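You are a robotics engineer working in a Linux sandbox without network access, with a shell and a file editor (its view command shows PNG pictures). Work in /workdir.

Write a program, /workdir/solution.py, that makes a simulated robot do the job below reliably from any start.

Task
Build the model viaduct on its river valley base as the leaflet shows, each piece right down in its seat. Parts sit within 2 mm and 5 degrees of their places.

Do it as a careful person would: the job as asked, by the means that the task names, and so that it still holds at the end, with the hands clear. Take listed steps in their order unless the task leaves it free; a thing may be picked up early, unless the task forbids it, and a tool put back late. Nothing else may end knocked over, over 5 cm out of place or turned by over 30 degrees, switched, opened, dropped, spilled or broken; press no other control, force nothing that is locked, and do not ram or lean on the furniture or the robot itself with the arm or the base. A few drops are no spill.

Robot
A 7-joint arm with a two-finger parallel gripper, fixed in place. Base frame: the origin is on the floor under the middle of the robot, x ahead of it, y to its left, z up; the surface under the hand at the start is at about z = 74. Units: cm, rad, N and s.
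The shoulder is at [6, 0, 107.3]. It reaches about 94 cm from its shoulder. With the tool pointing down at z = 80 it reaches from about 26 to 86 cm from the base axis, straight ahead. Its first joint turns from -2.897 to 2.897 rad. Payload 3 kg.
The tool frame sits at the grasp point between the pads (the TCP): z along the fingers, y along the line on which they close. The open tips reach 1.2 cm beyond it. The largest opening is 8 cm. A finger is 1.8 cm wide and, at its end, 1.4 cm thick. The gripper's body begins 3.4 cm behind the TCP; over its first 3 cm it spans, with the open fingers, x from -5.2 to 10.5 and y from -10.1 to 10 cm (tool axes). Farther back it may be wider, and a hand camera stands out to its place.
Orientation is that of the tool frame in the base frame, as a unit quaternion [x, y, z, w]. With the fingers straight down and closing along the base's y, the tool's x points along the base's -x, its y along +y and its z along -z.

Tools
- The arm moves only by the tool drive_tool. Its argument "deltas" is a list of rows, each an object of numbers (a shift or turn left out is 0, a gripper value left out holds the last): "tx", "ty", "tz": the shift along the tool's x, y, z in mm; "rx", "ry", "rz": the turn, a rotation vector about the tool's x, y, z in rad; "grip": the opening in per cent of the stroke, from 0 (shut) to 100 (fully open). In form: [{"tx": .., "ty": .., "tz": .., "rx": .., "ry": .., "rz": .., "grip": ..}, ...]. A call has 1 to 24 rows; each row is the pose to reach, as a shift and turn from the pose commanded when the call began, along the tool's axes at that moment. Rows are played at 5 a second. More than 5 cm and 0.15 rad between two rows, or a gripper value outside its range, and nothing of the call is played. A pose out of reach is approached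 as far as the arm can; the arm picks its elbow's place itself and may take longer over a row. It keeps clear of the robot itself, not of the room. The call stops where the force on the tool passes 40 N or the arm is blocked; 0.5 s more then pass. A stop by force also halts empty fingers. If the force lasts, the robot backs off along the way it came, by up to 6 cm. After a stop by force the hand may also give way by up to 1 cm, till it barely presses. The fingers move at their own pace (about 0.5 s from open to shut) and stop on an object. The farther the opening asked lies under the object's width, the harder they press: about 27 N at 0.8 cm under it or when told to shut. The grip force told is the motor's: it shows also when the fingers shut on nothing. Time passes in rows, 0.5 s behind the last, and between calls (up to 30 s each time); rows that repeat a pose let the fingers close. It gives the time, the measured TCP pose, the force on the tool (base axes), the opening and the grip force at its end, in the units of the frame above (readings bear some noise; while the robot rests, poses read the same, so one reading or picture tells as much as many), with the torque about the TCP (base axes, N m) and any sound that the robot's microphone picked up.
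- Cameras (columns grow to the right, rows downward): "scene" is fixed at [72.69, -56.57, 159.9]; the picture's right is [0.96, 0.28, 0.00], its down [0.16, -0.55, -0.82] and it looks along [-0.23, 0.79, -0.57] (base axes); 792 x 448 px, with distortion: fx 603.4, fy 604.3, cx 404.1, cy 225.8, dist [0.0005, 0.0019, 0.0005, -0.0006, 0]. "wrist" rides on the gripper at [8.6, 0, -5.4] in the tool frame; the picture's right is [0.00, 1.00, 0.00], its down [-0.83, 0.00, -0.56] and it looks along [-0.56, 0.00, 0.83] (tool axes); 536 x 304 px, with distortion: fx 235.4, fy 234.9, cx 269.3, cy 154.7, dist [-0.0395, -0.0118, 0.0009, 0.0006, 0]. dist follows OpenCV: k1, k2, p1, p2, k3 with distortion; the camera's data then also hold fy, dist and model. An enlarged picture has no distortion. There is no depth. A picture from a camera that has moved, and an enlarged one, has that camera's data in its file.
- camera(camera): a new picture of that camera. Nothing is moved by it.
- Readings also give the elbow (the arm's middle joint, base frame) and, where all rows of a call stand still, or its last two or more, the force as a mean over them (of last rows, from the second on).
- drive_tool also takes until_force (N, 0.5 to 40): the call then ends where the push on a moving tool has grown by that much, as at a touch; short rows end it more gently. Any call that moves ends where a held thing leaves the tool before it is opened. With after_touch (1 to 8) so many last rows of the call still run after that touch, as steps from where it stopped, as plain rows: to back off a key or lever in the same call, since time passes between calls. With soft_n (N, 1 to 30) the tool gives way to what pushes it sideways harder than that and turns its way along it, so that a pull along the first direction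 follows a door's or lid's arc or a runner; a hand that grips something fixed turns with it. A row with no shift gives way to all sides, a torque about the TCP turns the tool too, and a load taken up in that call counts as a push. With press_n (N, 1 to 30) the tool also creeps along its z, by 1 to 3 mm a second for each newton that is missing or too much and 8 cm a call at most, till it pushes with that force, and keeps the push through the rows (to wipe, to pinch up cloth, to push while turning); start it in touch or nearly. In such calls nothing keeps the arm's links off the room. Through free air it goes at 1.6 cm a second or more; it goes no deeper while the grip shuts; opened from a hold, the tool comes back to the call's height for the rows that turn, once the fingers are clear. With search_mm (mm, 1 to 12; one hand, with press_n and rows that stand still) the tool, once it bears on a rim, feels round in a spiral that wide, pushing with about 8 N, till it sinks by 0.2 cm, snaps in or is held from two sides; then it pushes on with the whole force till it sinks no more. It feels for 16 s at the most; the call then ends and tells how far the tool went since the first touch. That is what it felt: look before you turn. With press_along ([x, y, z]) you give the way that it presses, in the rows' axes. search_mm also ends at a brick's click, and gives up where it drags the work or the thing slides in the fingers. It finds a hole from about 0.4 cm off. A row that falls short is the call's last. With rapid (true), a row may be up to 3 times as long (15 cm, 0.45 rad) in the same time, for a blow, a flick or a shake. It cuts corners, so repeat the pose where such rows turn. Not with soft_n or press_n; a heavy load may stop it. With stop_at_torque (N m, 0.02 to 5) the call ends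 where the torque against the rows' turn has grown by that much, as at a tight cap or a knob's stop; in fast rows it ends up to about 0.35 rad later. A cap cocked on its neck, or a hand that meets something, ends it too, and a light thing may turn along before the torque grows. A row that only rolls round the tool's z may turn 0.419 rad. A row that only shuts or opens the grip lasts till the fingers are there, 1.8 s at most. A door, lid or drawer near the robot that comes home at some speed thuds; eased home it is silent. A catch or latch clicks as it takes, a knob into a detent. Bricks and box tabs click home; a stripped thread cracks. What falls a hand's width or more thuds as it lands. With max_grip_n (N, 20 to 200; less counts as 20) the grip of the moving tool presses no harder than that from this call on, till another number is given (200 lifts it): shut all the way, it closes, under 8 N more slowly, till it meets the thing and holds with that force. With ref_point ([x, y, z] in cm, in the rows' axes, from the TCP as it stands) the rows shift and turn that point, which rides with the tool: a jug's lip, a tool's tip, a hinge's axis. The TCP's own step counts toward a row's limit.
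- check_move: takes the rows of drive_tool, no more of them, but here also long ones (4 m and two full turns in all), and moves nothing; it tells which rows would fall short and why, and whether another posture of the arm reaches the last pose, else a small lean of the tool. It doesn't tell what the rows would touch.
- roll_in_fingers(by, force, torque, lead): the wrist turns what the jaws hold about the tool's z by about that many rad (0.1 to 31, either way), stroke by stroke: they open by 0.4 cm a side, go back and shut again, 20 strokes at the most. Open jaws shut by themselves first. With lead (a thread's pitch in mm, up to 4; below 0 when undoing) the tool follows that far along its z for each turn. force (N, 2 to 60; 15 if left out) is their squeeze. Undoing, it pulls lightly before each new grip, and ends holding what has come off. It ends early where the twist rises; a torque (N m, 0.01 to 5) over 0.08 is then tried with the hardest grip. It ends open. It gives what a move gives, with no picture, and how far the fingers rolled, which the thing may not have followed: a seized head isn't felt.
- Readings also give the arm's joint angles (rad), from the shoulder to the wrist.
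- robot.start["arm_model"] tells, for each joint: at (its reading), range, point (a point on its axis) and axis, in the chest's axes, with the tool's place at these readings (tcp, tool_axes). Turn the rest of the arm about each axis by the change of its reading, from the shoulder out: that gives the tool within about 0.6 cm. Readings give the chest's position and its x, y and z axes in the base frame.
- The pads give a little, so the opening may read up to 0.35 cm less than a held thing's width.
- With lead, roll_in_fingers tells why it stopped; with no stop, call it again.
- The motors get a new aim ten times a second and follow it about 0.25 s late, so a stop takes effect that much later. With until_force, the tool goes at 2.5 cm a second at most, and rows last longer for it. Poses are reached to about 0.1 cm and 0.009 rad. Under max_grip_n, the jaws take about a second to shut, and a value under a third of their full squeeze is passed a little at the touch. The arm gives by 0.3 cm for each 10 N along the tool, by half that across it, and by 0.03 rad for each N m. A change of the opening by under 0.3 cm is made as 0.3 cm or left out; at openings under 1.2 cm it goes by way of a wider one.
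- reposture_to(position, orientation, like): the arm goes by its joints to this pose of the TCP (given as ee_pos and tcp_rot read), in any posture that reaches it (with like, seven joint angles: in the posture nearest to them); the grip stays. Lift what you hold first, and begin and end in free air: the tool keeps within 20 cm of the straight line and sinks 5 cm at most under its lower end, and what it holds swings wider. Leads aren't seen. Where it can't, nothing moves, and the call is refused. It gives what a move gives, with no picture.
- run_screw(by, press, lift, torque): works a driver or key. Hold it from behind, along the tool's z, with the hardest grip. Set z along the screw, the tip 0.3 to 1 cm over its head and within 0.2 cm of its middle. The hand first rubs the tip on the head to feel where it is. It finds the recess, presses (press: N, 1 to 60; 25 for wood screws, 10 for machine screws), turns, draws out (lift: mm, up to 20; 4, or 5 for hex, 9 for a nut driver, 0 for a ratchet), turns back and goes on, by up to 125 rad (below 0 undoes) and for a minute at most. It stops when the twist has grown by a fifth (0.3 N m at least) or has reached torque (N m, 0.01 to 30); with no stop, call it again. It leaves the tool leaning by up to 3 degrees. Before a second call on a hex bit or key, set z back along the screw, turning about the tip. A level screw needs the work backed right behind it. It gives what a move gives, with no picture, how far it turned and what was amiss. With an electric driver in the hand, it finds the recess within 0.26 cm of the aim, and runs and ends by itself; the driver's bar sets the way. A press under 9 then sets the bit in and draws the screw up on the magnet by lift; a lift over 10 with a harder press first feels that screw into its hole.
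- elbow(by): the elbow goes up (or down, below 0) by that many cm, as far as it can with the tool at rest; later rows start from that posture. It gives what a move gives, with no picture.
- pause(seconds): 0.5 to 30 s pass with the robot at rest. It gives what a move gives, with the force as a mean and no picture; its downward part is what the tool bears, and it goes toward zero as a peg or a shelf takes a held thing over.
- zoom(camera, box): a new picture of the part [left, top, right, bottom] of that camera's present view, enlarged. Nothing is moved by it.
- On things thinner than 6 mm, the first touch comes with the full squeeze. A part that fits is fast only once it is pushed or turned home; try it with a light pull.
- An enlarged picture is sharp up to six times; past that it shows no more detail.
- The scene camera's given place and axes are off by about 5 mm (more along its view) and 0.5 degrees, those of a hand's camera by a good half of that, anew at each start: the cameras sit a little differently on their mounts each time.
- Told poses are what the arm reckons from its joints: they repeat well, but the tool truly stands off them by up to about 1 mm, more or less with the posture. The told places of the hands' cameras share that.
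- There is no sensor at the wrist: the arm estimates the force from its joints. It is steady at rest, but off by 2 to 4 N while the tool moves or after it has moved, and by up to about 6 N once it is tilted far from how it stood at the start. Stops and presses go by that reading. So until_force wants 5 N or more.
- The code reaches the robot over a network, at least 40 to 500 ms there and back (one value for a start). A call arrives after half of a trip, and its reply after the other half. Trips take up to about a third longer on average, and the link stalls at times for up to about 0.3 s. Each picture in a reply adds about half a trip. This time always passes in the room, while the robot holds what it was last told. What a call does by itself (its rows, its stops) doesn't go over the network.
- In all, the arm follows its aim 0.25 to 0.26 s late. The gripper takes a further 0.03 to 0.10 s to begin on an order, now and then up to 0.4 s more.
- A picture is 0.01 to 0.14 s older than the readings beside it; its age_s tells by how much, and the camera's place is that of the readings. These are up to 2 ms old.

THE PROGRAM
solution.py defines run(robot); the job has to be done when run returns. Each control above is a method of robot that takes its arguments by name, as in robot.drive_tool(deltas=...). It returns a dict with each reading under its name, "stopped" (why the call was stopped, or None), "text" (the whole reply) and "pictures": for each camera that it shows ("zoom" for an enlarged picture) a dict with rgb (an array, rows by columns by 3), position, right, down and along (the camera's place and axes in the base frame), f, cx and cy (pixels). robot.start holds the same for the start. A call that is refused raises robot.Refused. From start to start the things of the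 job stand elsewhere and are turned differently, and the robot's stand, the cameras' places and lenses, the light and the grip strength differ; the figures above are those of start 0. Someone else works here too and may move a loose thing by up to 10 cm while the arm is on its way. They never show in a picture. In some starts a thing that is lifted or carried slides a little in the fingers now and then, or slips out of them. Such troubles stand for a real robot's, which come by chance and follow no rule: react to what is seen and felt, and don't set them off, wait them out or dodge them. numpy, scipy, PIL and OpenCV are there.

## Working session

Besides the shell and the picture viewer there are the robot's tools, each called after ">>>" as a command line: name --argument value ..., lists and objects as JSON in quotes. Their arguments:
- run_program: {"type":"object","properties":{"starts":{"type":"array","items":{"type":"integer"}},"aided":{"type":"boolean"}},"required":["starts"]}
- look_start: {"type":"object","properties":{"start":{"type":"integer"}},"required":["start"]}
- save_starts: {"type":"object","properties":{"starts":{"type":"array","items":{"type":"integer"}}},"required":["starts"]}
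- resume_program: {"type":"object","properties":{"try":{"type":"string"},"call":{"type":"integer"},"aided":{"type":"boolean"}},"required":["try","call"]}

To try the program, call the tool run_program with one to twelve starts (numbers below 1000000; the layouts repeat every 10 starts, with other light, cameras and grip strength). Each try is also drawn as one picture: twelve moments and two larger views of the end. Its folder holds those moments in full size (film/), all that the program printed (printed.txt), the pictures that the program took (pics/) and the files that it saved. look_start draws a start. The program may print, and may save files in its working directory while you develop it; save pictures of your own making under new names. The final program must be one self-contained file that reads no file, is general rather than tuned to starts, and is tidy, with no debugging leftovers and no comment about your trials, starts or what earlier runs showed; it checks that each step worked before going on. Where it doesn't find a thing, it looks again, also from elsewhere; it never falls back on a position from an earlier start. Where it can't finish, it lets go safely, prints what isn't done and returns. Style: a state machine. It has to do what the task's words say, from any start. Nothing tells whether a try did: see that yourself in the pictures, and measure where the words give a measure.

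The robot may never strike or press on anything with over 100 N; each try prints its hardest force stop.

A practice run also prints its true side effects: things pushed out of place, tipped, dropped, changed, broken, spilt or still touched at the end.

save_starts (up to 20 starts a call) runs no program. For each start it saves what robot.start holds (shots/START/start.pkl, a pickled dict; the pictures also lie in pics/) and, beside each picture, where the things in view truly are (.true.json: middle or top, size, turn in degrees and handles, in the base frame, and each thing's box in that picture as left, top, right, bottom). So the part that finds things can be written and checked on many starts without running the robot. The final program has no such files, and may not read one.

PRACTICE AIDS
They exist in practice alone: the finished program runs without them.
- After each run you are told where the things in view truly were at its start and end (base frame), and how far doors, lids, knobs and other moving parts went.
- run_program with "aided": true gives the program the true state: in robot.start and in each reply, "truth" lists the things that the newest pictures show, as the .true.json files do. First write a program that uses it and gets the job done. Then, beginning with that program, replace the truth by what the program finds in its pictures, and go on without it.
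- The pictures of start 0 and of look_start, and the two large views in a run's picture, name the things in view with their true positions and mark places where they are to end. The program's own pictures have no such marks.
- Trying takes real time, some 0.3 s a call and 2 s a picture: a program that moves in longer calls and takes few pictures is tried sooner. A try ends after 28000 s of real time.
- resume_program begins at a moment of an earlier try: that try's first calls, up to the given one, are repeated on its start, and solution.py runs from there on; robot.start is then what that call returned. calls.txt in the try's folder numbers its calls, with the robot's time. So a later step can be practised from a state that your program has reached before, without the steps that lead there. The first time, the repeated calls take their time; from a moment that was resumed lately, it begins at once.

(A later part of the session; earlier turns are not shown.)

```bash
cd /workdir; cat dev/core.py dev/kit.py
```

```text
from collections import Counter
from functools import lru_cache
from itertools import chain, islice, product

import numpy as np
import cv2
from numpy.linalg import inv as inverse
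from scipy.linalg import eigh
from scipy.ndimage import gaussian_filter1d, grey_dilation
from scipy.spatial import ConvexHull
from scipy.spatial.transform import Rotation

# ---------------------------------------------------------------- rigid motions

UP = np.array([0.0, 0.0, 1.0])


def pose(position=(0, 0, 0), rotation=None):
    matrix = np.eye(4)
    matrix[:3, 3] = position
    if rotation is not None:
        matrix[:3, :3] = rotation
    return matrix


def turn(vector):
    return Rotation.from_rotvec(vector).as_matrix()


def turn_vector(rotation):
    return Rotation.from_matrix(rotation).as_rotvec()


def turn_onto(source, target):
    return Rotation.align_vectors([target], [source])[0].as_matrix()


def flat_pose(x, y, z, yaw=0.0):
    return pose((x, y, z), turn(UP * yaw))


def apply(matrix, points):
    return np.asarray(points, float) @ matrix[:3, :3].T + matrix[:3, 3]


def twist_pose(twist):
    return pose(twist[:3], turn(twist[3:]))


def pose_twist(matrix):
    return np.r_[matrix[:3, 3], turn_vector(matrix[:3, :3])]


def yaw_of(matrix):
    return np.arctan2(matrix[1, 0], matrix[0, 0])


def offset(first, second, points=((0, 0, 0), (5, 0, 0), (0, 5, 0)), axes=3):
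    """How far apart two poses put the same points, at most. With two axes, height does not count."""
    return np.linalg.norm((apply(first, points) - apply(second, points))[:, :axes], axis=1).max()


def unit(vector):
    return np.asarray(vector, float) / max(np.linalg.norm(vector), 1e-9)


# ---------------------------------------------------------------- shapes

COLOURS = {
    "pale": (195, 170, 128), "stone": (152, 123, 82), "granite": (105, 92, 73), "slate": (81, 71, 60),
    "timber": (105, 80, 53), "door": (255, 214, 150), "glass": (200, 195, 164), "brick": (120, 74, 49),
    "grass": (104, 112, 53), "water": (78, 91, 76), "soil": (70, 54, 38), "wood": (174, 139, 92),
    "table": (174, 153, 124), "ballast": (100, 81, 60), "rail": (232, 201, 151),
    "slot": (77, 66, 47), "rubber": (65, 58, 46), "metal": (200, 178, 149),
}
MATERIALS = list(COLOURS)


class Shape:
    """A union of convex solids, each given as (corner points, material)."""

    def __init__(self, solids):
        self.points = np.vstack([points for points, _ in solids])
        self.faces, normals, materials, edges, buried, first = [], [], [], [], [], 0
        hulls = [ConvexHull(points) for points, _ in solids]
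        self.bounds = [hull.equations for hull in hulls]
        self.centroid = np.average([hull.points.mean(axis=0) for hull in hulls], 0, [hull.volume for hull in hulls])
        for (points, material), planes in zip(solids, self.bounds):
            owners = {}
            for index in np.unique(np.round(planes, 4) + 0.0, axis=0, return_index=True)[1]:
                normal, offset = planes[index, :3], planes[index, 3]
                ring = np.flatnonzero(np.abs(points @ normal + offset) < 1e-4)
                spokes = points[ring] - points[ring].mean(axis=0)
                ring = ring[np.argsort(np.arctan2(np.cross(spokes[0], spokes) @ normal, spokes @ spokes[0]))] + first
                for ends in zip(ring, np.roll(ring, 1)):
                    owners.setdefault(tuple(sorted(ends)), []).append(len(self.faces))
                skin = self.points[ring] * 0.99 + self.points[ring].mean(axis=0) * 0.01 + normal * 1e-3
                buried.append(any((skin @ other[:, :3].T + other[:, 3] < 1e-4).all() for other in self.bounds))
                self.faces.append(ring)
                normals.append(normal)
                materials.append(MATERIALS.index(material))
            edges += [ends + tuple(faces) for ends, faces in owners.items() if len(faces) == 2]
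            first += len(points)
        self.normals, self.materials, self.edges = np.array(normals), np.array(materials), np.array(edges)
        self.exposed = ~np.array(buried)
        self.edges = self.edges[self.exposed[self.edges[:, 2:]].any(axis=1)]
        self.anchors = np.array([ring[0] for ring in self.faces])
        self.low, self.high = self.points.min(axis=0), self.points.max(axis=0)
        self.centre = (self.low + self.high) / 2
        self.hull = self.points[ConvexHull(self.points).vertices]
        self.radius = np.linalg.norm(self.hull - self.centre, axis=1).max()

    def rests(self, steadiness):
        """Yields the poses in which the shape lies on level ground, its weight over the origin, and takes some tilt."""
        for normal in np.unique(np.round(ConvexHull(self.hull).equations[:, :3], 4) + 0.0, axis=0):
            lying = pose(rotation=turn_onto(normal, -UP)) @ pose(-self.centroid)
            corners = apply(lying, self.hull)
            height = -corners[:, 2].min()
            if ConvexHull(corners[corners[:, 2] < 0.03 - height, :2]).equations[:, 2].max() < -steadiness * height:
                yield pose(UP * height) @ lying

    def skin(self, spacing):
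        """Points that cover the outer faces."""
        points = []
        for face in np.flatnonzero(self.exposed):
            ring = self.points[self.faces[face]]
            for b, c in zip(ring[1:], ring[2:]):
                count = int(np.linalg.norm([b - ring[0], c - ring[0], c - b], axis=1).max() / spacing) + 1
                i, j = np.tril_indices(count + 1)
                points.append(ring[0] + np.outer(i - j, b - ring[0]) / count + np.outer(j, c - ring[0]) / count)
        points = np.vstack([self.hull] + points)
        kept = np.unique(np.round(points / spacing), axis=0, return_index=True)[1]
        return np.vstack([self.hull, points[kept]])


class Body:
    def __init__(self, shape, place):
        self.shape, self.pose = shape, place

    @property
    def middle(self):
        return apply(self.pose, self.shape.centre)

    @property
    def corners(self):
        return apply(self.pose, self.shape.hull)

    def distance(self, points, limit=4.0):
        """How far points lie outside the body (negative inside), up to the limit."""
        local = apply(inverse(self.pose), points)
        result = np.full(len(local), limit)
        near = np.flatnonzero(((local > self.shape.low - limit) & (local < self.shape.high + limit)).all(axis=1))
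        for planes in self.shape.bounds if len(near) else ():
            result[near] = np.minimum(result[near], (local[near] @ planes[:, :3].T + planes[:, 3]).max(axis=1))
        return result


def loft(*levels):
    """Corners of stacked rectangles, each (middle x, middle y, length, width, z)."""
    return np.array([(x + i * dx / 2, y + j * dy / 2, z)
                     for x, y, dx, dy, z in levels for i in (-1, 1) for j in (-1, 1)], float)


def block(x, y, dx, dy, bottom, top):
    return loft((x, y, dx, dy, bottom), (x, y, dx, dy, top))


def peg(x, y, dx, dy, bottom, height, bevel):
    top = bottom + height
    return loft((x, y, dx, dy, bottom), (x, y, dx, dy, top - bevel), (x, y, dx - 2 * bevel, dy - 2 * bevel, top))


def extrude(outline, axis, start, end):
    return np.array([np.insert(np.array(corner, float), axis, level) for corner in outline for level in (start, end)])


# ---------------------------------------------------------------- pictures

GAMMA = 2.2
FEATURE_MIX = np.array([[0.33, 2.2, 0.6], [0.45, -2.2, 0.6], [0.22, 0.0, -1.2]])


def features(rgb):
    """Log brightness and two stressed log colour ratios: their steps ignore exposure and colour cast."""
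    return np.log(np.maximum(rgb, 0) + 14.0) @ FEATURE_MIX


ALBEDO = features(np.array(list(COLOURS.values())))
TOP_LIGHT, FRONT_LIGHT = np.array([0.0, -0.04, -0.06]), np.array([0.43, 0.03, 0.02])


class View:
    """An undistorted picture and its camera. `screens` are the fingers, where they hide part of it."""

    def __init__(self, rgb, focal, centre, camera):
        self.rgb = rgb.astype(np.float32)
        self.height, self.width = rgb.shape[:2]
        self.f, self.centre, self.pose = focal, np.array(centre, float), camera
        self.screens = []

    def local(self, points):
        return (points - self.pose[:3, 3]) @ self.pose[:3, :3]

    def pixels(self, local):
        return local[..., :2] / np.maximum(local[..., 2:], 0.5) * self.f + self.centre

    def project(self, points):
        return self.pixels(self.local(points))

    def inside(self, pixels, margin=0):
        return ((pixels >= margin) & (pixels <= np.array([self.width, self.height]) - 1 - margin)).all(axis=-1)

    def crop(self, ends):
        """Cuts line segments down to their parts in the picture; those outside shrink to points."""
        corners = self.rays(np.array([(0, 0), (1, 0), (1, 1), (0, 1)]) * (self.width - 1.0, self.height - 1.0))
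        first, last = (self.local(ends) @ np.cross(corners, np.roll(corners, -1, axis=0)).T).transpose(1, 0, 2)
        crossing = first / np.where(first == last, 1e-9, first - last)
        enter = np.where(first < 0, np.where(last < 0, 1, crossing), 0).max(axis=1)
        leave = np.maximum(np.where(last < 0, crossing.clip(0, 1), 1).min(axis=1), enter)
        return ends[:, :1] + np.column_stack([enter, leave])[..., None] * np.diff(ends, axis=1)

    def rays(self, pixels):
        return np.concatenate([(pixels - self.centre) / self.f, np.ones_like(pixels[..., :1])], axis=-1)


def sample(image, pixels):
    """Bilinear values of an image at a two-dimensional array of pixel positions."""
    return cv2.remap(image, pixels.astype(np.float32), None, cv2.INTER_LINEAR, borderMode=cv2.BORDER_REPLICATE)


def clip_near(polygon, near=1.0):
    kept = []
    for a, b in zip(polygon, np.roll(polygon, -1, axis=0)):
        if a[2] >= near:
            kept.append(a)
        if (a[2] >= near) != (b[2] >= near):
            kept.append(a + (b - a) * (near - a[2]) / (b[2] - a[2]))
    return np.array(kept)


class Rendering:
    """Which face of which body each pixel of a view should show. Face 0 is the backdrop."""

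    def __init__(self, view, bodies, backdrop="table"):
        self.view = view
        self.labels = np.zeros((view.height, view.width), np.int32)
        nearness = np.zeros(self.labels.shape, np.float32)
        across = ((np.arange(view.width) - view.centre[0]) / view.f).astype(np.float32)
        down = ((np.arange(view.height) - view.centre[1]) / view.f).astype(np.float32)[:, None]
        planes, normals, materials = [np.zeros((1, 3))], [UP[None]], [[MATERIALS.index(backdrop)]]
        self.first, count = {}, 1
        size = np.array([view.width, view.height])
        for body in list(bodies) + view.screens:
            shape = body.shape
            local = view.local(apply(body.pose, shape.points))
            pixels = view.pixels(local)
            normal = shape.normals @ body.pose[:3, :3].T
            facing = normal @ view.pose[:3, :3]
            offset = np.einsum("ij,ij->i", facing, local[shape.anchors])
            plane = facing / np.where(np.abs(offset) < 1e-6, 1e-6, offset)[:, None]
            in_view = local[:, 2].max() > 1 and (pixels.max(axis=0) >= 0).all() and (pixels.min(axis=0) < size).all()
            for face in np.flatnonzero(shape.exposed & (offset < -0.05)) if in_view else ():
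                ring = shape.faces[face]
                if local[ring, 2].max() <= 1:
                    continue
                outline = pixels[ring] if local[ring, 2].min() >= 1 else view.pixels(clip_near(local[ring]))
                x0, y0 = np.maximum(outline.min(axis=0), 0).astype(int)
                x1, y1 = np.minimum(outline.max(axis=0) + 2, size).astype(int)
                if x1 <= x0 or y1 <= y0:
                    continue
                mask = np.zeros((y1 - y0, x1 - x0), np.uint8)
                cv2.fillConvexPoly(mask, np.round((outline - (x0, y0)) * 16).astype(np.int32), 1, cv2.LINE_8, 4)
                a, b, c = plane[face].astype(np.float32)
                depth = np.minimum(a * across[x0:x1] + b * down[y0:y1] + c, 1 / max(local[ring, 2].min(), 1))
                nearer = (mask > 0) & (depth > nearness[y0:y1, x0:x1])
                nearness[y0:y1, x0:x1][nearer] = depth[nearer]
                self.labels[y0:y1, x0:x1][nearer] = count + face
            self.first[body] = count
            count += len(shape.faces)
            planes.append(plane)
            normals.append(normal)
            materials.append(shape.materials)
        self.planes, self.normals, self.materials = np.vstack(planes), np.vstack(normals), np.concatenate(materials)
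        facing = (-self.normals @ view.pose[:3, 2:3]).clip(0)
        self.features = ALBEDO[self.materials] + self.normals[:, 2:] * TOP_LIGHT + facing * FRONT_LIGHT

    def at(self, pixels):
        x, y = np.round(pixels).astype(int).transpose(pixels.ndim - 1, *range(pixels.ndim - 1))
        return self.labels[y.clip(0, self.view.height - 1), x.clip(0, self.view.width - 1)]


# ---------------------------------------------------------------- the kit

SIDES, HALF_TURN = (-1, 1), flat_pose(0, 0, 0, np.pi)
RIVER, BANK, SPRINGING, DECK = 1.42, 3.62, 9.1, 15.7
AXIS, SPAN = 2.0, 10.8
TABLE, TRAY, HOLDER = 74.0, 0.6, 0.65


def base_solids():
    solids = [(block(0, 0, 43.95, 14.85, 0, 1.36), "soil"), (block(0, 0, 17.04, 14.85, 1.36, 1.44), "water"),
              (peg(-17.5, -4.98, 2.16, 1.18, 3.63, 0.67, 0.15), "pale")]
    for side in SIDES:
        bank = [(side * x, z) for x, z in ((8.52, 1.36), (8.52, 1.44), (13.5, 3.63), (21.9, 3.63), (21.9, 1.36))]
        solids += [(extrude(bank, 1, -7.4, 7.4), "grass"),
                   (peg(side * SPAN / 2, AXIS, 1.35, 2.96, 1.44, 0.78, 0.15), "pale"),
                   (peg(side * 17.5, AXIS, 1.35, 2.96, 3.63, 0.78, 0.15), "pale")]
    return solids


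def footing_solids():
    cutwaters = [(0, side * 4.3, z) for side in SIDES for z in (0, 1.6)]
    return [(np.vstack([block(0, 0, 3.2, 5.6, 0, 2.2), cutwaters]), "granite"),
            (peg(0, 0, 1.35, 2.96, 2.2, 0.78, 0.15), "pale")]


def pier_solids():
    ribs = [(peg(side * 0.65, 0, 0.57, 2.36, 5.49, 0.6, 0.14), "pale") for side in SIDES]
    return [(block(0, 0, 2.5, 5.0, 0, 5.14), "stone"), (block(0, 0, 2.79, 5.28, 5.14, 5.49), "pale")] + ribs


def abutment_solids():
    """The ledge that carries an arch points along -x."""
    solids = [(block(-0.63, 0, 4.65, 5.0, 0, 5.49), "stone"), (block(0, 0, 3.39, 5.0, 5.49, 11.12), "stone"),
              (block(0, 0, 3.39, 5.79, 11.12, 12.09), "pale"), (peg(0, 0, 1.1, 1.18, 12.09, 0.6, 0.14), "pale"),
              (peg(-2.33, 0, 0.57, 2.36, 5.49, 0.6, 0.14), "pale")]
    for side in SIDES:
        solids += [(block(0.05, side * 2.43, 3.3, 0.75, 12.09, 14.33), "stone"),
                   (block(0.05, side * 2.43, 3.39, 0.83, 14.33, 14.59), "pale")]
    return solids


def arch_solids():
    curve = [(4.17 * np.cos(angle), 0.8 + 4.17 * np.sin(angle)) for angle in np.linspace(0, np.pi, 11)]
    solids = [(extrude([a, b, (b[0], 5.65), (a[0], 5.65)], 1, -2.5, 2.5), "stone") for a, b in zip(curve, curve[1:])]
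    for side in SIDES:
        solids += [(block(side * 4.765, 0, 1.19, 5.0, 0, 5.65), "stone"),
                   (block(0, side * 2.3, 9.7, 0.58, 6.5, 6.62), "slot")]
    return solids + [(block(0, 0, 10.72, 5.79, 5.65, 6.61), "pale")]


def track_solids():
    rails = [(block(0, side * 0.875, 39, 0.13, 1.24, 1.31), "rail") for side in SIDES]
    return [(block(0, 0, 39, 3.39, 0, 0.8), "ballast")] + rails


def parapet_solids():
    """The origin is at the foot of the wall, above the tongue."""
    return [(peg(0, 0, 9.6, 0.55, 0, 0.6, 0.13) * (1, 1, -1), "pale"), (block(0, 0, 10.72, 0.59, 0, 2.02), "brick"),
            (block(0, 0, 10.72, 0.61, 2.02, 2.21), "pale")]


def hut_solids():
    """The door and the window face -y."""
    return [(block(0, 0, 3.6, 2.4, 0, 2.51), "timber"),
            (extrude([(-1.3, 2.51), (1.3, 2.51), (0, 3.31)], 0, -1.9, 1.9), "slate"),
            (block(-0.8, -1.2, 1.0, 0.04, 0.01, 2.2), "door"), (block(0.8, -1.2, 1.0, 0.04, 1.1, 2.01), "glass")]


def tray_solids(length, width, holders=()):
    return [(block(0, 0, length, width, 0, TRAY), "wood")] + [
        (block(x, y, 11.2, 1.58, TRAY, TRAY + HOLDER), "wood") for x, y in holders]


class Grip:
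    """A way to hold a part: the tool's pose in the part's frame, the width between the pads,
    and the numbers of the part's lies in which it can be used."""

    def __init__(self, tool, width, cost, lies=(0,)):
        self.tool, self.width, self.cost, self.lies = tool, width, cost, set(lies)


def tool_axes(camera_yaw, lean=0.0):
    """Fingers down, the camera towards a yaw; a positive lean lowers the camera."""
    return turn(UP * camera_yaw) @ np.diag([1.0, -1.0, -1.0]) @ turn((0, -lean, 0))


def from_above(width, camera_yaws, tips, leans, shifts=(0,), cost=0.0):
    """Grips on an upright part, with the finger tips reaching down to a height on it. Angles in degrees."""
    grips = []
    for yaw, lean, shift in product(np.radians(camera_yaws), np.radians(leans), shifts):
        height = tips + 1.2 * np.cos(lean) + 0.9 * abs(np.sin(lean))
        tool = pose((shift * np.cos(yaw), shift * np.sin(yaw), height), tool_axes(yaw, lean))
        grips.append(Grip(tool, width, cost + abs(lean) / 0.21 + abs(shift) / 1.5))
    return grips


class Kind:
    """A kind of thing.

    grain       the size of the details by which it is searched for
    reversible  whether it looks the same turned end for end
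    entry       the depth to which it goes into its seat
    grips       those by which it is put into its seat
    clasps      boxes whose two faces across an axis the jaws can close on, as (axis, corners)
    lies        the ways it can be set down, upright first
    rests       those of them in which it may be found after a fall"""

    def __init__(self, name, solids, grain, reversible=True, entry=0.0, grips=(), clasps=(), steadiness=0.3):
        self.name, self.shape, self.grain, self.reversible = name, Shape(solids), grain, reversible
        self.entry, self.grips, self.clasps = entry, grips, clasps
        self.skin = self.shape.skin(0.8)
        self.foot = self.shape.hull[self.shape.hull[:, 2] < 0.05]
        self.ends = [np.eye(4), HALF_TURN] if reversible else [np.eye(4)]
        self.lies = self.distinct(self.shape.rests(steadiness) if grips else (), self.ends[:1])
        self.rests = self.distinct(self.shape.rests(0.3) if grips else (), self.ends)

    def distinct(self, lies, ends):
        kept = [pose(-UP * self.shape.low[2])]
        for lie in lies:
            if all(lie[2, :3] @ (known @ end)[2, :3] < 0.98 for known, end in product(kept, ends)):
                kept.append(lie)
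        return kept


class Part(Body):
    def __init__(self, kind, place):
        super().__init__(kind.shape, place)
        self.kind, self.stopovers, self.tries, self.failed_grips = kind, 0, 0, Counter()

    @property
    def lie(self):
        """The number of the nearest of its kind's lies."""
        return int(np.argmax([lie[2, :3] @ self.pose[2, :3] for lie in self.kind.lies]))

    @property
    def up(self):
        """The direction in it that would point straight up if it were not propped."""
        return self.pose[:3, :3] @ self.kind.lies[self.lie][2, :3]

    def turned(self, rotation):
        return pose(self.middle, rotation) @ pose(-self.middle) @ self.pose

    def in_jaws(self, grip):
        """The pose it takes in a grip: the hand leans sideways only so far, and the jaws turn it the rest."""
        closing = self.pose[:3, :3] @ grip.tool[:3, 1]
        slope = np.arcsin(closing[2].clip(-1, 1))
        return self.pose if abs(slope) < 0.2 else self.turned(
            turn(unit(np.cross(UP, closing)) * (slope - 0.2 * np.sign(slope))))

    def overlaps(self, bodies, depth=0.2):
        """Whether it reaches into one of some bodies, or coincides with one of its own kind."""
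        for body in bodies:
            if body is not self and body.kind not in TRAYS:
                distance = body.distance(apply(self.pose, self.kind.skin), 0.2)
                if np.mean(distance < -depth) > 0.02 or (body.kind is self.kind and np.mean(distance < 0.05) > 0.22):
                    return True
        return False


TOP = Shape([(block(0, 0, 400, 400, -2, 0), "table")])
BASE = Kind("base", base_solids(), 1.3, reversible=False)
FOOTING = Kind("pier footing", footing_solids(), 0.45, entry=0.8,
               grips=from_above(3.2, (90, 270), 0.4, (0, 12, -12)) + from_above(1.35, (90, 270), 2.37, (0,), cost=4),
               clasps=[(0, block(0, 0, 3.2, 5.6, 0, 2.2)), (2, block(0, 0, 1.1, 2.7, 0, 2.98))])
PIER = Kind("pier", pier_solids(), 0.4, entry=0.8,
            grips=from_above(2.5, (90, 270), 2.7, (0, 12, -12)),
            clasps=[(axis, block(0, 0, 2.5, 5.0, 0, 5.14)) for axis in (0, 1)])
ABUTMENT = Kind("abutment", abutment_solids(), 0.5, reversible=False, entry=0.8,
                grips=from_above(5.8, (180,), 10.7, (0, 8, 16, -8, -16))
                + from_above(5.8, (0,), 10.7, (0, 16, -16), cost=1)
                + from_above(3.4, (90, 270), 10.5, (0, 12, -12), cost=2),
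                clasps=[(axis, block(0, 0, 3.39, 5.0, 5.49, 11.12)) for axis in (0, 1)])
ARCH = Kind("arch", arch_solids(), 0.45, entry=0.6,
            grips=from_above(5.8, (0, 180), 5.1, (0, 10, 20, 25, 30, 35, 40, -10, -20), (0, 1.5, 3, 4.2)),
            clasps=[(1, block(0, 0, 10.72, 5.79, 5.65, 6.61))]
            + [(axis, block(side * 4.765, 0, 1.19, 5.0, 0, 6.61)) for side in SIDES for axis in (1, 2)])
TRACK = Kind("track", track_solids(), 0.7, entry=0.6, grips=from_above(3.4, (0, 180), 0.22, (0,)))
PARAPET = Kind("parapet", parapet_solids(), 0.3, entry=0.6, steadiness=0.04,
               grips=from_above(0.6, (0, 180), 1.5, (0, 8, 14, -8, -14)),
               clasps=[(1, block(0, 0, 10.72, 0.6, 0, 2.21)), (2, block(0, 0, 9.3, 0.6, -0.6, 2.21))])
HUT = Kind("hut", hut_solids(), 0.35, reversible=False, entry=0.7,
           grips=from_above(3.8, (270,), 1.0, (15, 20, 25, 30)),
           clasps=[(axis, block(0, 0, 3.6, 2.4, 0, 2.51)) for axis in (0, 1)])

PIECES = (FOOTING, PIER, ABUTMENT, ARCH, TRACK, PARAPET, HUT)

# A point on the hut's door and one on the plain wall beside it.
DOOR_AND_WALL = ((-0.8, -1.2, 0.6), (0.8, -1.2, 0.6))

HOLDERS = [(x, y) for x in (-14, 0, 14) for y in (1.2, 4.82)]
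TRACK_TRAY = Kind("track tray", tray_solids(44, 13, HOLDERS), 1.2)
TRAYS = {
    Kind("masonry tray", tray_solids(19, 31), 1.2): (FOOTING, PIER, ABUTMENT, HUT),
    Kind("arch tray", tray_solids(17, 31), 1.2): (ARCH,),
    TRACK_TRAY: (TRACK, PARAPET),
}

# The leaflet's steps 2 to 8: each piece and its seat in the frame of the base.
LEAFLET = (
    [(FOOTING, flat_pose(side * SPAN / 2, AXIS, RIVER)) for side in SIDES]
    + [(PIER, flat_pose(side * SPAN / 2, AXIS, BANK)) for side in SIDES]
    + [(ABUTMENT, flat_pose(17.9, AXIS, BANK)), (ABUTMENT, flat_pose(-17.9, AXIS, BANK, np.pi))]
    + [(ARCH, flat_pose(bay * SPAN, AXIS, SPRINGING)) for bay in (-1, 1, 0)]
    + [(TRACK, flat_pose(0, AXIS, DECK))]
    + [(PARAPET, flat_pose(bay * SPAN, AXIS + side * 2.3, DECK)) for side in (1, -1) for bay in (-1, 1, 0)]
    + [(HUT, flat_pose(-17.5, -4.98, BANK))]
)
```

```bash
cd /workdir; cat dev/sight.py
```

```text
# ---------------------------------------------------------------- edge matching

# How much the features vary within one surface, and how far a real edge's step may be from the expected.
GRAIN, SHADING = np.float32([0.09, 0.028, 0.02]), np.float32([0.27, 0.075, 0.048])
SEEN = 0.52


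class Edges:
    """The visible, contrasting edges of some bodies in one view, cut into short pieces."""

    def __init__(self, rendering, bodies, piece=14.0):
        view = self.view = rendering.view
        ends = view.crop(np.vstack([apply(body.pose, body.shape.points)[body.shape.edges[:, :2]] for body in bodies]))
        faces = np.vstack([body.shape.edges[:, 2:] + rendering.first[body] for body in bodies])
        owner = np.repeat(np.arange(len(bodies)), [len(body.shape.edges) for body in bodies])
        local = view.local(ends)
        span = np.diff(view.pixels(local), axis=1)[:, 0]
        length = np.linalg.norm(span, axis=1)
        counts = np.where((local[..., 2].min(axis=1) > 1) & (length > 7), np.ceil(length / piece), 0).astype(int)
        edge = np.repeat(np.arange(len(counts)), counts)
        rank = np.arange(len(edge)) - np.repeat(np.cumsum(counts) - counts, counts)
        trim = (1.5 / length[edge])[:, None]
        along = trim + (1 - 2 * trim) * (rank[:, None] + np.linspace(0.07, 0.93, 7)) / counts[edge, None]
        along /= along + (1 - along) * local[edge, 1:, 2] / local[edge, :1, 2]
        points = ends[edge, :1] + along[..., None] * (ends[edge, 1:] - ends[edge, :1])
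        local = view.local(points)
        pixels = view.pixels(local)
        normal = span[edge, ::-1] * (-1, 1) / length[edge, None]

        near, far = (np.array([rendering.at(pixels + side * gap * normal[:, None]) for side in (-1, 1)])
                     for gap in (1.4, 3.0))
        owned = ((near == faces[edge, :1]) | (near == faces[edge, 1:])).any(axis=0)
        hidden = (np.einsum("spkj,pkj->spk", rendering.planes[near], local) > 1 + 0.06 / local[..., 2]).any(axis=0)
        looks = rendering.features
        step = (looks[near[1]] + looks[far[1]] - looks[near[0]] - looks[far[0]]) / 2
        expected = np.sort(step, axis=1)[:, 3]
        clean = np.linalg.norm(looks[near] - looks[far], axis=-1).max(axis=0) < 0.22
        alike = np.linalg.norm(step - expected[:, None], axis=-1) < 0.25
        good = owned & ~hidden & alike & view.inside(pixels, 5)
        keep = (good.sum(axis=1) >= 5) & (contrast(expected) > 3.5)

        self.share = good[keep] / good[keep].sum(axis=1, keepdims=True)
        self.samples, self.normal, self.expected = pixels[keep], normal[keep], expected[keep]
        self.owner = owner[edge[keep]]
        plain = (good & clean).sum(axis=1)[keep] >= 5
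        self.trust = np.where(plain, 1.0, 0.25) * (contrast(self.expected) / 4 - 0.6).clip(0, 1)
        self.points = np.einsum("pk,pkj->pj", self.share, points[keep])
        middle = view.local(self.points)
        slope = np.column_stack([self.normal, -(self.normal * middle[:, :2]).sum(axis=1) / middle[:, 2]])
        self.gradient = (slope * view.f / middle[:, 2:]) @ view.pose[:3, :3].T

    def jacobian(self, frame):
        """Pixels across each piece for a small twist about `frame`, in that frame's axes."""
        lever = np.cross(self.points - frame[:3, 3], self.gradient)
        return np.hstack([self.gradient @ frame[:3, :3], lever @ frame[:3, :3]])

    def read(self, reach):
        """For each piece and offset across it: the exact place of a colour step there, and its score."""
        if not len(self.points):
            return np.zeros((2, 0, 2 * reach + 1))
        offsets = np.arange(-reach - 4, reach + 5)
        grid = self.samples[:, :, None] + offsets[:, None] * self.normal[:, None, None]
        values = sample(self.view.rgb, grid.reshape(len(grid), -1, 2)).reshape(*grid.shape[:3], 3)
        looks = features(np.einsum("pk,pkoc->poc", self.share, values))
        score = step_score((looks[:, 6:-2] + looks[:, 7:-1] - looks[:, 1:-7] - looks[:, 2:-6]) / 2,
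                           self.expected[:, None])
        light = np.einsum("pk,pkoc->poc", self.share, 255 * (values / 255) ** GAMMA)
        change = gaussian_filter1d(light, 0.8, axis=1, order=1)
        direction = light[:, 6:-2] - light[:, 2:-6]
        direction /= np.linalg.norm(direction, axis=2, keepdims=True) + 1e-6
        left, mid, right = ((change[:, k:k + 2 * reach + 1] * direction).sum(axis=2) for k in (3, 4, 5))
        peak = (mid >= left) & (mid > right) & (mid > 0.2)
        fraction = np.where(peak, 0.5 * (left - right) / np.minimum(left - 2 * mid + right, -1e-6), 0)
        return np.array([offsets[4:-4] + fraction, peak * score * self.trust[:, None]])


def contrast(step):
    return np.linalg.norm(step / GRAIN, axis=-1)


def step_score(seen, expected):
    """The chance that a colour step is the expected edge, rather than texture or some other edge."""
    size, miss = np.minimum(seen ** 2 @ GRAIN ** -2, 60), (seen - expected) ** 2 @ SHADING ** -2
    ratio = (3 + size) / (3 + miss)
    return 1 - 1 / (1 + ratio * ratio * ratio / 45)


def nearest_steps(steps, predicted, width):
    shifts, scores = steps
    weights = scores / (1 + ((shifts - predicted[:, None]) / width) ** 2) ** 2
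    best = np.arange(len(predicted)), weights.argmax(axis=1)
    return shifts[best], weights[best]


def solve(steps, jacobian, sigma, so_far, start, width):
    """Robust least squares: the change of the unknowns that lays the pieces on the steps."""
    change = start
    for tolerance in np.geomspace(width, 1.2, 5):
        shifts, weights = nearest_steps(steps, jacobian @ change, tolerance)
        weighted = jacobian.T * weights / tolerance ** 2
        change = np.linalg.solve(weighted @ jacobian + np.diag(sigma ** -2), weighted @ shifts - so_far / sigma ** 2)
    return change


def sweep(steps, jacobian, sigma, spread):
    """Tries a grid over the three least known unknowns; gives the best and the grid's pitch in pixels."""
    axes = [axis for axis in np.argsort(-spread)[:3] if spread[axis] > 1.5]
    if not axes:
        return np.zeros(6), 1.5
    counts = np.ceil(spread[axes] / 1.5).clip(1, 10).astype(int)
    pitch = max(1.5, (spread[axes] / counts).max())
    grid = np.zeros((np.prod(2 * counts + 1), 6))
    ticks = [np.linspace(-2.5, 2.5, 2 * count + 1) * sigma[axis] for axis, count in zip(axes, counts)]
    grid[:, axes] = np.stack(np.meshgrid(*ticks), axis=-1).reshape(-1, len(axes))
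    lag = np.arange(-int(1.5 * pitch), int(1.5 * pitch) + 1)
    scores = grey_dilation(steps[1], structure=-0.35 * (lag[None] / pitch) ** 2, mode="constant").clip(0)
    rows = np.arange(0, len(scores), len(scores) // 500 + 1)
    columns = (grid @ jacobian[rows].T + scores.shape[1] / 2).astype(int).clip(0, scores.shape[1] - 1)
    total = scores[rows, columns].sum(axis=1) - 0.3 * ((grid / sigma) ** 2).sum(axis=1)
    return grid[total.argmax()], pitch


def locate(views, group, scene, frame, sigma):
    """Moves a group of bodies as one till its edges meet those in the views.

    `sigma` tells how far it may be off, as a twist about `frame`. The result, from 0 to 1, is the
    share of the expected edges that were found, lowered if those that fix one direction are missing."""
    sigma, total = np.maximum(sigma, 1e-4), np.zeros(6)
    scene = [body for body in scene if body not in group] + list(group)
    for stage in range(3):
        edges = [Edges(Rendering(view, scene), group) for view in views]
        jacobian = np.vstack([found.jacobian(frame) for found in edges])
        if len(jacobian) < 8:
            return 0.0
        spread = 2.5 * sigma * np.percentile(np.abs(jacobian), 97, axis=0)
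        reach = int(np.clip(np.linalg.norm(spread) + 4, 6, 70)) if stage == 0 else (8, 4)[stage - 1]
        steps = np.concatenate([found.read(reach) for found in edges], axis=1)
        start, width = sweep(steps, jacobian, sigma, spread) if stage == 0 else (np.zeros(6), 3.0 / stage)
        change = solve(steps, jacobian, sigma, total, start, width)
        total += change
        motion = frame @ twist_pose(change) @ inverse(frame)
        frame = motion @ frame
        for body in group:
            body.pose = motion @ body.pose
    weights = nearest_steps(steps, jacobian @ change, 1.6)[1]
    trust = np.concatenate([found.trust for found in edges])
    found, expected = (jacobian.T * share @ jacobian + np.diag(2 / sigma ** 2) for share in (weights, trust))
    return float(min(weights.sum() / trust.sum(), eigh(found, expected, eigvals_only=True)[0] + 0.25))


def refit(views, group, scene, frame, priors, least=0.45):
    """Locates bodies near their known poses. On failure they stay as they were.

    `priors` are the ways in which they may be off, the likeliest first. A later one has to fit clearly
    better, and the last, which allows the most, better still."""
    before = best = [body.pose for body in group]
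    record = 0.0
    for rank, sigma in enumerate(priors):
        quality = locate(views, group, scene, frame, sigma)
        if 0.25 < quality and (rank or quality < 0.7):
            moved = group[0].pose @ inverse(before[0]) @ frame
            quality = locate(views, group, scene, moved, np.min(priors, axis=0) / 2)
        if quality > (max(SEEN, record + (0.08 if rank < len(priors) - 1 else 0.16)) if rank else least):
            record, best = quality, [body.pose for body in group]
        for body, place in zip(group, before):
            body.pose = place
        if record > 0.6:
            break
    for body, place in zip(group, best):
        body.pose = place
    return best is not before


def turn_to_fit(views, part, scene, margin=0.0):
    """Turns a thing end for end if the views show it better that way round. True if it was turned."""
    fits = []
    for place in (part.pose, part.pose @ HALF_TURN):
        part.pose = place
        for spread in (0.3, 0.15):
            quality = locate(views, [part], scene, pose(part.middle), spread * np.array([1, 1, 0.2, 0.01, 0.01, 0.1]))
        fits.append((quality, part.pose))
    turned = fits[1][0] > fits[0][0] + margin
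    part.pose = fits[turned][1]
    return turned


def brightness(view, points):
    return features(sample(view.rgb, view.project(points)[None]))[0, :, 0]


def in_sight(views, body, scene):
    return sum(Edges(Rendering(view, scene), [body]).trust.sum() for view in views) > 20


def calibrate(views, bodies, known):
    """Fits bodies that lie at known heights and the hand camera's seat on its mount, all together.

    `known` is the mount's correction so far. Gives the further correction."""
    first = 3 * len(bodies)
    mount, arm = [0.3, 0.3, 0.5] + [0.005] * 3, [0.03] * 3 + [0.0008] * 3
    sigma = np.array([0.5, 0.5, 0.03] * len(bodies) + mount + arm * len(views))
    total = np.zeros(len(sigma))
    total[first:first + 6] = pose_twist(known)
    correction = np.eye(4)
    for reach, width in ((12, 6.0), (7, 3.0), (4, 2.0)):
        blocks, steps = [], []
        for index, view in enumerate(views):
            edges = Edges(Rendering(view, bodies), bodies)
            rows = np.zeros((len(edges.points), len(sigma)))
            for number, body in enumerate(bodies):
                own = edges.owner == number
                rows[own, 3 * number:3 * number + 3] = edges.jacobian(pose(body.middle))[own][:, [0, 1, 5]]
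            for column in (first, first + 6 + 6 * index):
                rows[:, column:column + 6] = -edges.jacobian(view.pose)
            blocks.append(rows)
            steps.append(edges.read(reach))
        change = solve(np.concatenate(steps, axis=1), np.vstack(blocks), sigma, total, np.zeros(len(sigma)), width)
        total += change
        for body, (x, y, yaw) in zip(bodies, change[:first].reshape(-1, 3)):
            body.pose = pose(body.middle) @ flat_pose(x, y, 0, yaw) @ pose(-body.middle) @ body.pose
        shared, *own = change[first:].reshape(-1, 6)
        correction = correction @ twist_pose(shared)
        for view, twist in zip(views, own):
            view.pose = view.pose @ twist_pose(shared + twist)
    return correction


# ---------------------------------------------------------------- searching

SECTORS = 16


@lru_cache(maxsize=None)
def template(kind, rest, backdrop, sector):
    """Pairs of points on either side of a lying thing's edges, seen from one sector, and the steps between them."""
    body = Body(kind.shape, kind.rests[rest])
    azimuth, elevation = (sector % SECTORS) * 2 * np.pi / SECTORS, (sector // SECTORS + 0.5) * np.pi / 12
    along = -np.array([np.cos(azimuth) * np.cos(elevation), np.sin(azimuth) * np.cos(elevation), np.sin(elevation)])
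    right = unit(np.cross(along, UP))
    distance, scale = 30 + 2 * kind.shape.radius, 4 / kind.grain
    size = int(2.6 * kind.shape.radius * scale) + 20
    camera = pose(body.middle - distance * along, np.column_stack([right, np.cross(along, right), along]))
    view = View(np.zeros((size, size, 3)), distance * scale, (size / 2, size / 2), camera)
    rendering = Rendering(view, [body], backdrop)
    image = cv2.GaussianBlur(rendering.features[rendering.labels].astype(np.float32), (0, 0), 1.4)
    slopes = np.stack([cv2.Sobel(image, cv2.CV_32F, 1, 0), cv2.Sobel(image, cv2.CV_32F, 0, 1)], axis=-2)
    strength = np.linalg.norm(slopes, axis=(2, 3)) * (rendering.labels > 0)
    pixels = []
    while not pixels or (len(pixels) < 48 and strength.max() > 0.5):
        pixels.append(np.unravel_index(strength.argmax(), strength.shape)[::-1])
        cv2.circle(strength, tuple(map(int, pixels[-1])), max(4, size // 22), 0, -1)
    pixels = np.array(pixels)
    normal = np.linalg.svd(slopes[pixels[:, 1], pixels[:, 0]])[0][..., 0]
    inner, outer = (sample(image, (pixels + side * 4 * normal)[None])[0] for side in (-1, 1))
    rays = view.rays(pixels.astype(float))
    depth = 1 / np.einsum("ij,ij->i", rays, rendering.planes[rendering.at(pixels)]).clip(1e-3)
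    points = apply(camera, rays * depth.clip(30, 30 + 4 * kind.shape.radius)[:, None])
    across = normal @ camera[:3, :2].T * kind.grain
    clear = contrast(outer - inner) > 4
    return (points - across)[clear], (points + across)[clear], (outer - inner)[clear]


def scan(views, kind, rest, backdrop, spots, yaws):
    """Rates each pairing of a yaw and a spot by how much of the thing's outline the views show there."""
    total, weight = np.zeros((2, len(yaws), len(spots)))
    for view in views:
        shown = np.flatnonzero(view.inside(view.project(spots), -20) & (view.local(spots)[:, 2] > 5))
        if not len(shown):
            continue
        sight = view.pose[:3, 3] - spots[shown] - UP * kind.rests[rest][2, 3]
        distance = np.linalg.norm(sight, axis=1)
        blur = 0.35 * kind.grain * view.f / np.median(distance)
        image = cv2.GaussianBlur(features(view.rgb).astype(np.float32), (0, 0), max(blur, 0.5))
        band = (np.arcsin(sight[:, 2] / distance) / (np.pi / 12)).astype(int).clip(0, 5)
        origins = view.local(spots[shown]).astype(np.float32)
        for row, yaw in enumerate(yaws):
            azimuth = np.round((np.arctan2(sight[:, 1], sight[:, 0]) - yaw) * SECTORS / 2 / np.pi).astype(int)
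            sectors = band * SECTORS + azimuth % SECTORS
            axes = (turn(UP * yaw).T @ view.pose[:3, :3]).astype(np.float32)
            for sector in np.unique(sectors):
                *sides, expected = template(kind, rest, backdrop, int(sector))
                if len(expected) < 6:
                    continue
                members = np.flatnonzero(sectors == sector)[:30000]
                inner, outer = (view.pixels(origins[members, None] + side.astype(np.float32) @ axes) for side in sides)
                seen = view.inside(inner, 2)
                scores = step_score(sample(image, outer) - sample(image, inner), expected) * seen
                total[row, shown[members]] += scores.mean(axis=1)
                weight[row, shown[members]] += seen.mean(axis=1)
    return total / np.maximum(weight + 0.3, 1.0)


def spots_in(frame, length, width, pitch):
    """A grid over a rectangle about a frame's origin."""
    x, y = (np.linspace(-size / 2, size / 2, int(size / pitch) + 1) for size in (length, width))
    return apply(frame, np.stack(np.meshgrid(x, y, 0.0), axis=-1).reshape(-1, 3))


def search(views, kind, scene, ground, count=1, yaws=None, rests=(0,), tilt=0.0, least=0.45):
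    """Finds up to `count` things of a kind that lie clear of the known ones.

    `ground` holds the spots where they may lie, by the material there; `tilt` is how far they may be propped up."""
    pitch = 1.2 * kind.grain / kind.shape.radius
    guesses = []
    for rest, (backdrop, spots) in product(rests, ground.items()):
        full = np.pi if kind.reversible and rest == 0 else 2 * np.pi
        turns = np.linspace(0, full, int(full / pitch) + 1, endpoint=False) if yaws is None else yaws
        scores = scan(views, kind, rest, backdrop, spots, turns)
        for _ in range(3 * count + 4):
            row, column = np.unravel_index(scores.argmax(), scores.shape)
            guesses.append((scores[row, column], flat_pose(*spots[column], turns[row]), rest))
            similar = np.cos(turns - turns[row]) > np.cos(4 * pitch)
            scores[np.ix_(similar, np.linalg.norm(spots - spots[column], axis=1) < 4 * kind.grain)] = 0
    guesses = [(score + 0.06 * (rest == 0), frame, Part(kind, frame @ kind.rests[rest]))
               for score, frame, rest in guesses if score > 0.12]
    guesses = sorted((guess for guess in guesses if not guess[2].overlaps(scene, 0.2 + 8 * tilt)),
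                     key=lambda guess: -guess[0])
    slack = 0.6 * kind.grain
    sigma = np.array([max(slack, kind.shape.radius / 14), slack, 0.04 + 3 * tilt, tilt, tilt, 0.7 * pitch])
    fitted = [(score + locate(views, [part], scene, frame, sigma), frame, part)
              for score, frame, part in guesses[:3 * (count + len(rests) + 1)]]
    found = []
    for rating, frame, part in sorted(fitted, key=lambda entry: -entry[0]):
        if len(found) < count and rating > least and not part.overlaps(scene + found):
            if locate(views, [part], scene + found, frame, sigma / 2.5) > least:
                if not kind.reversible:
                    turn_to_fit(views, part, scene + found)
                found.append(part)
    return found
```

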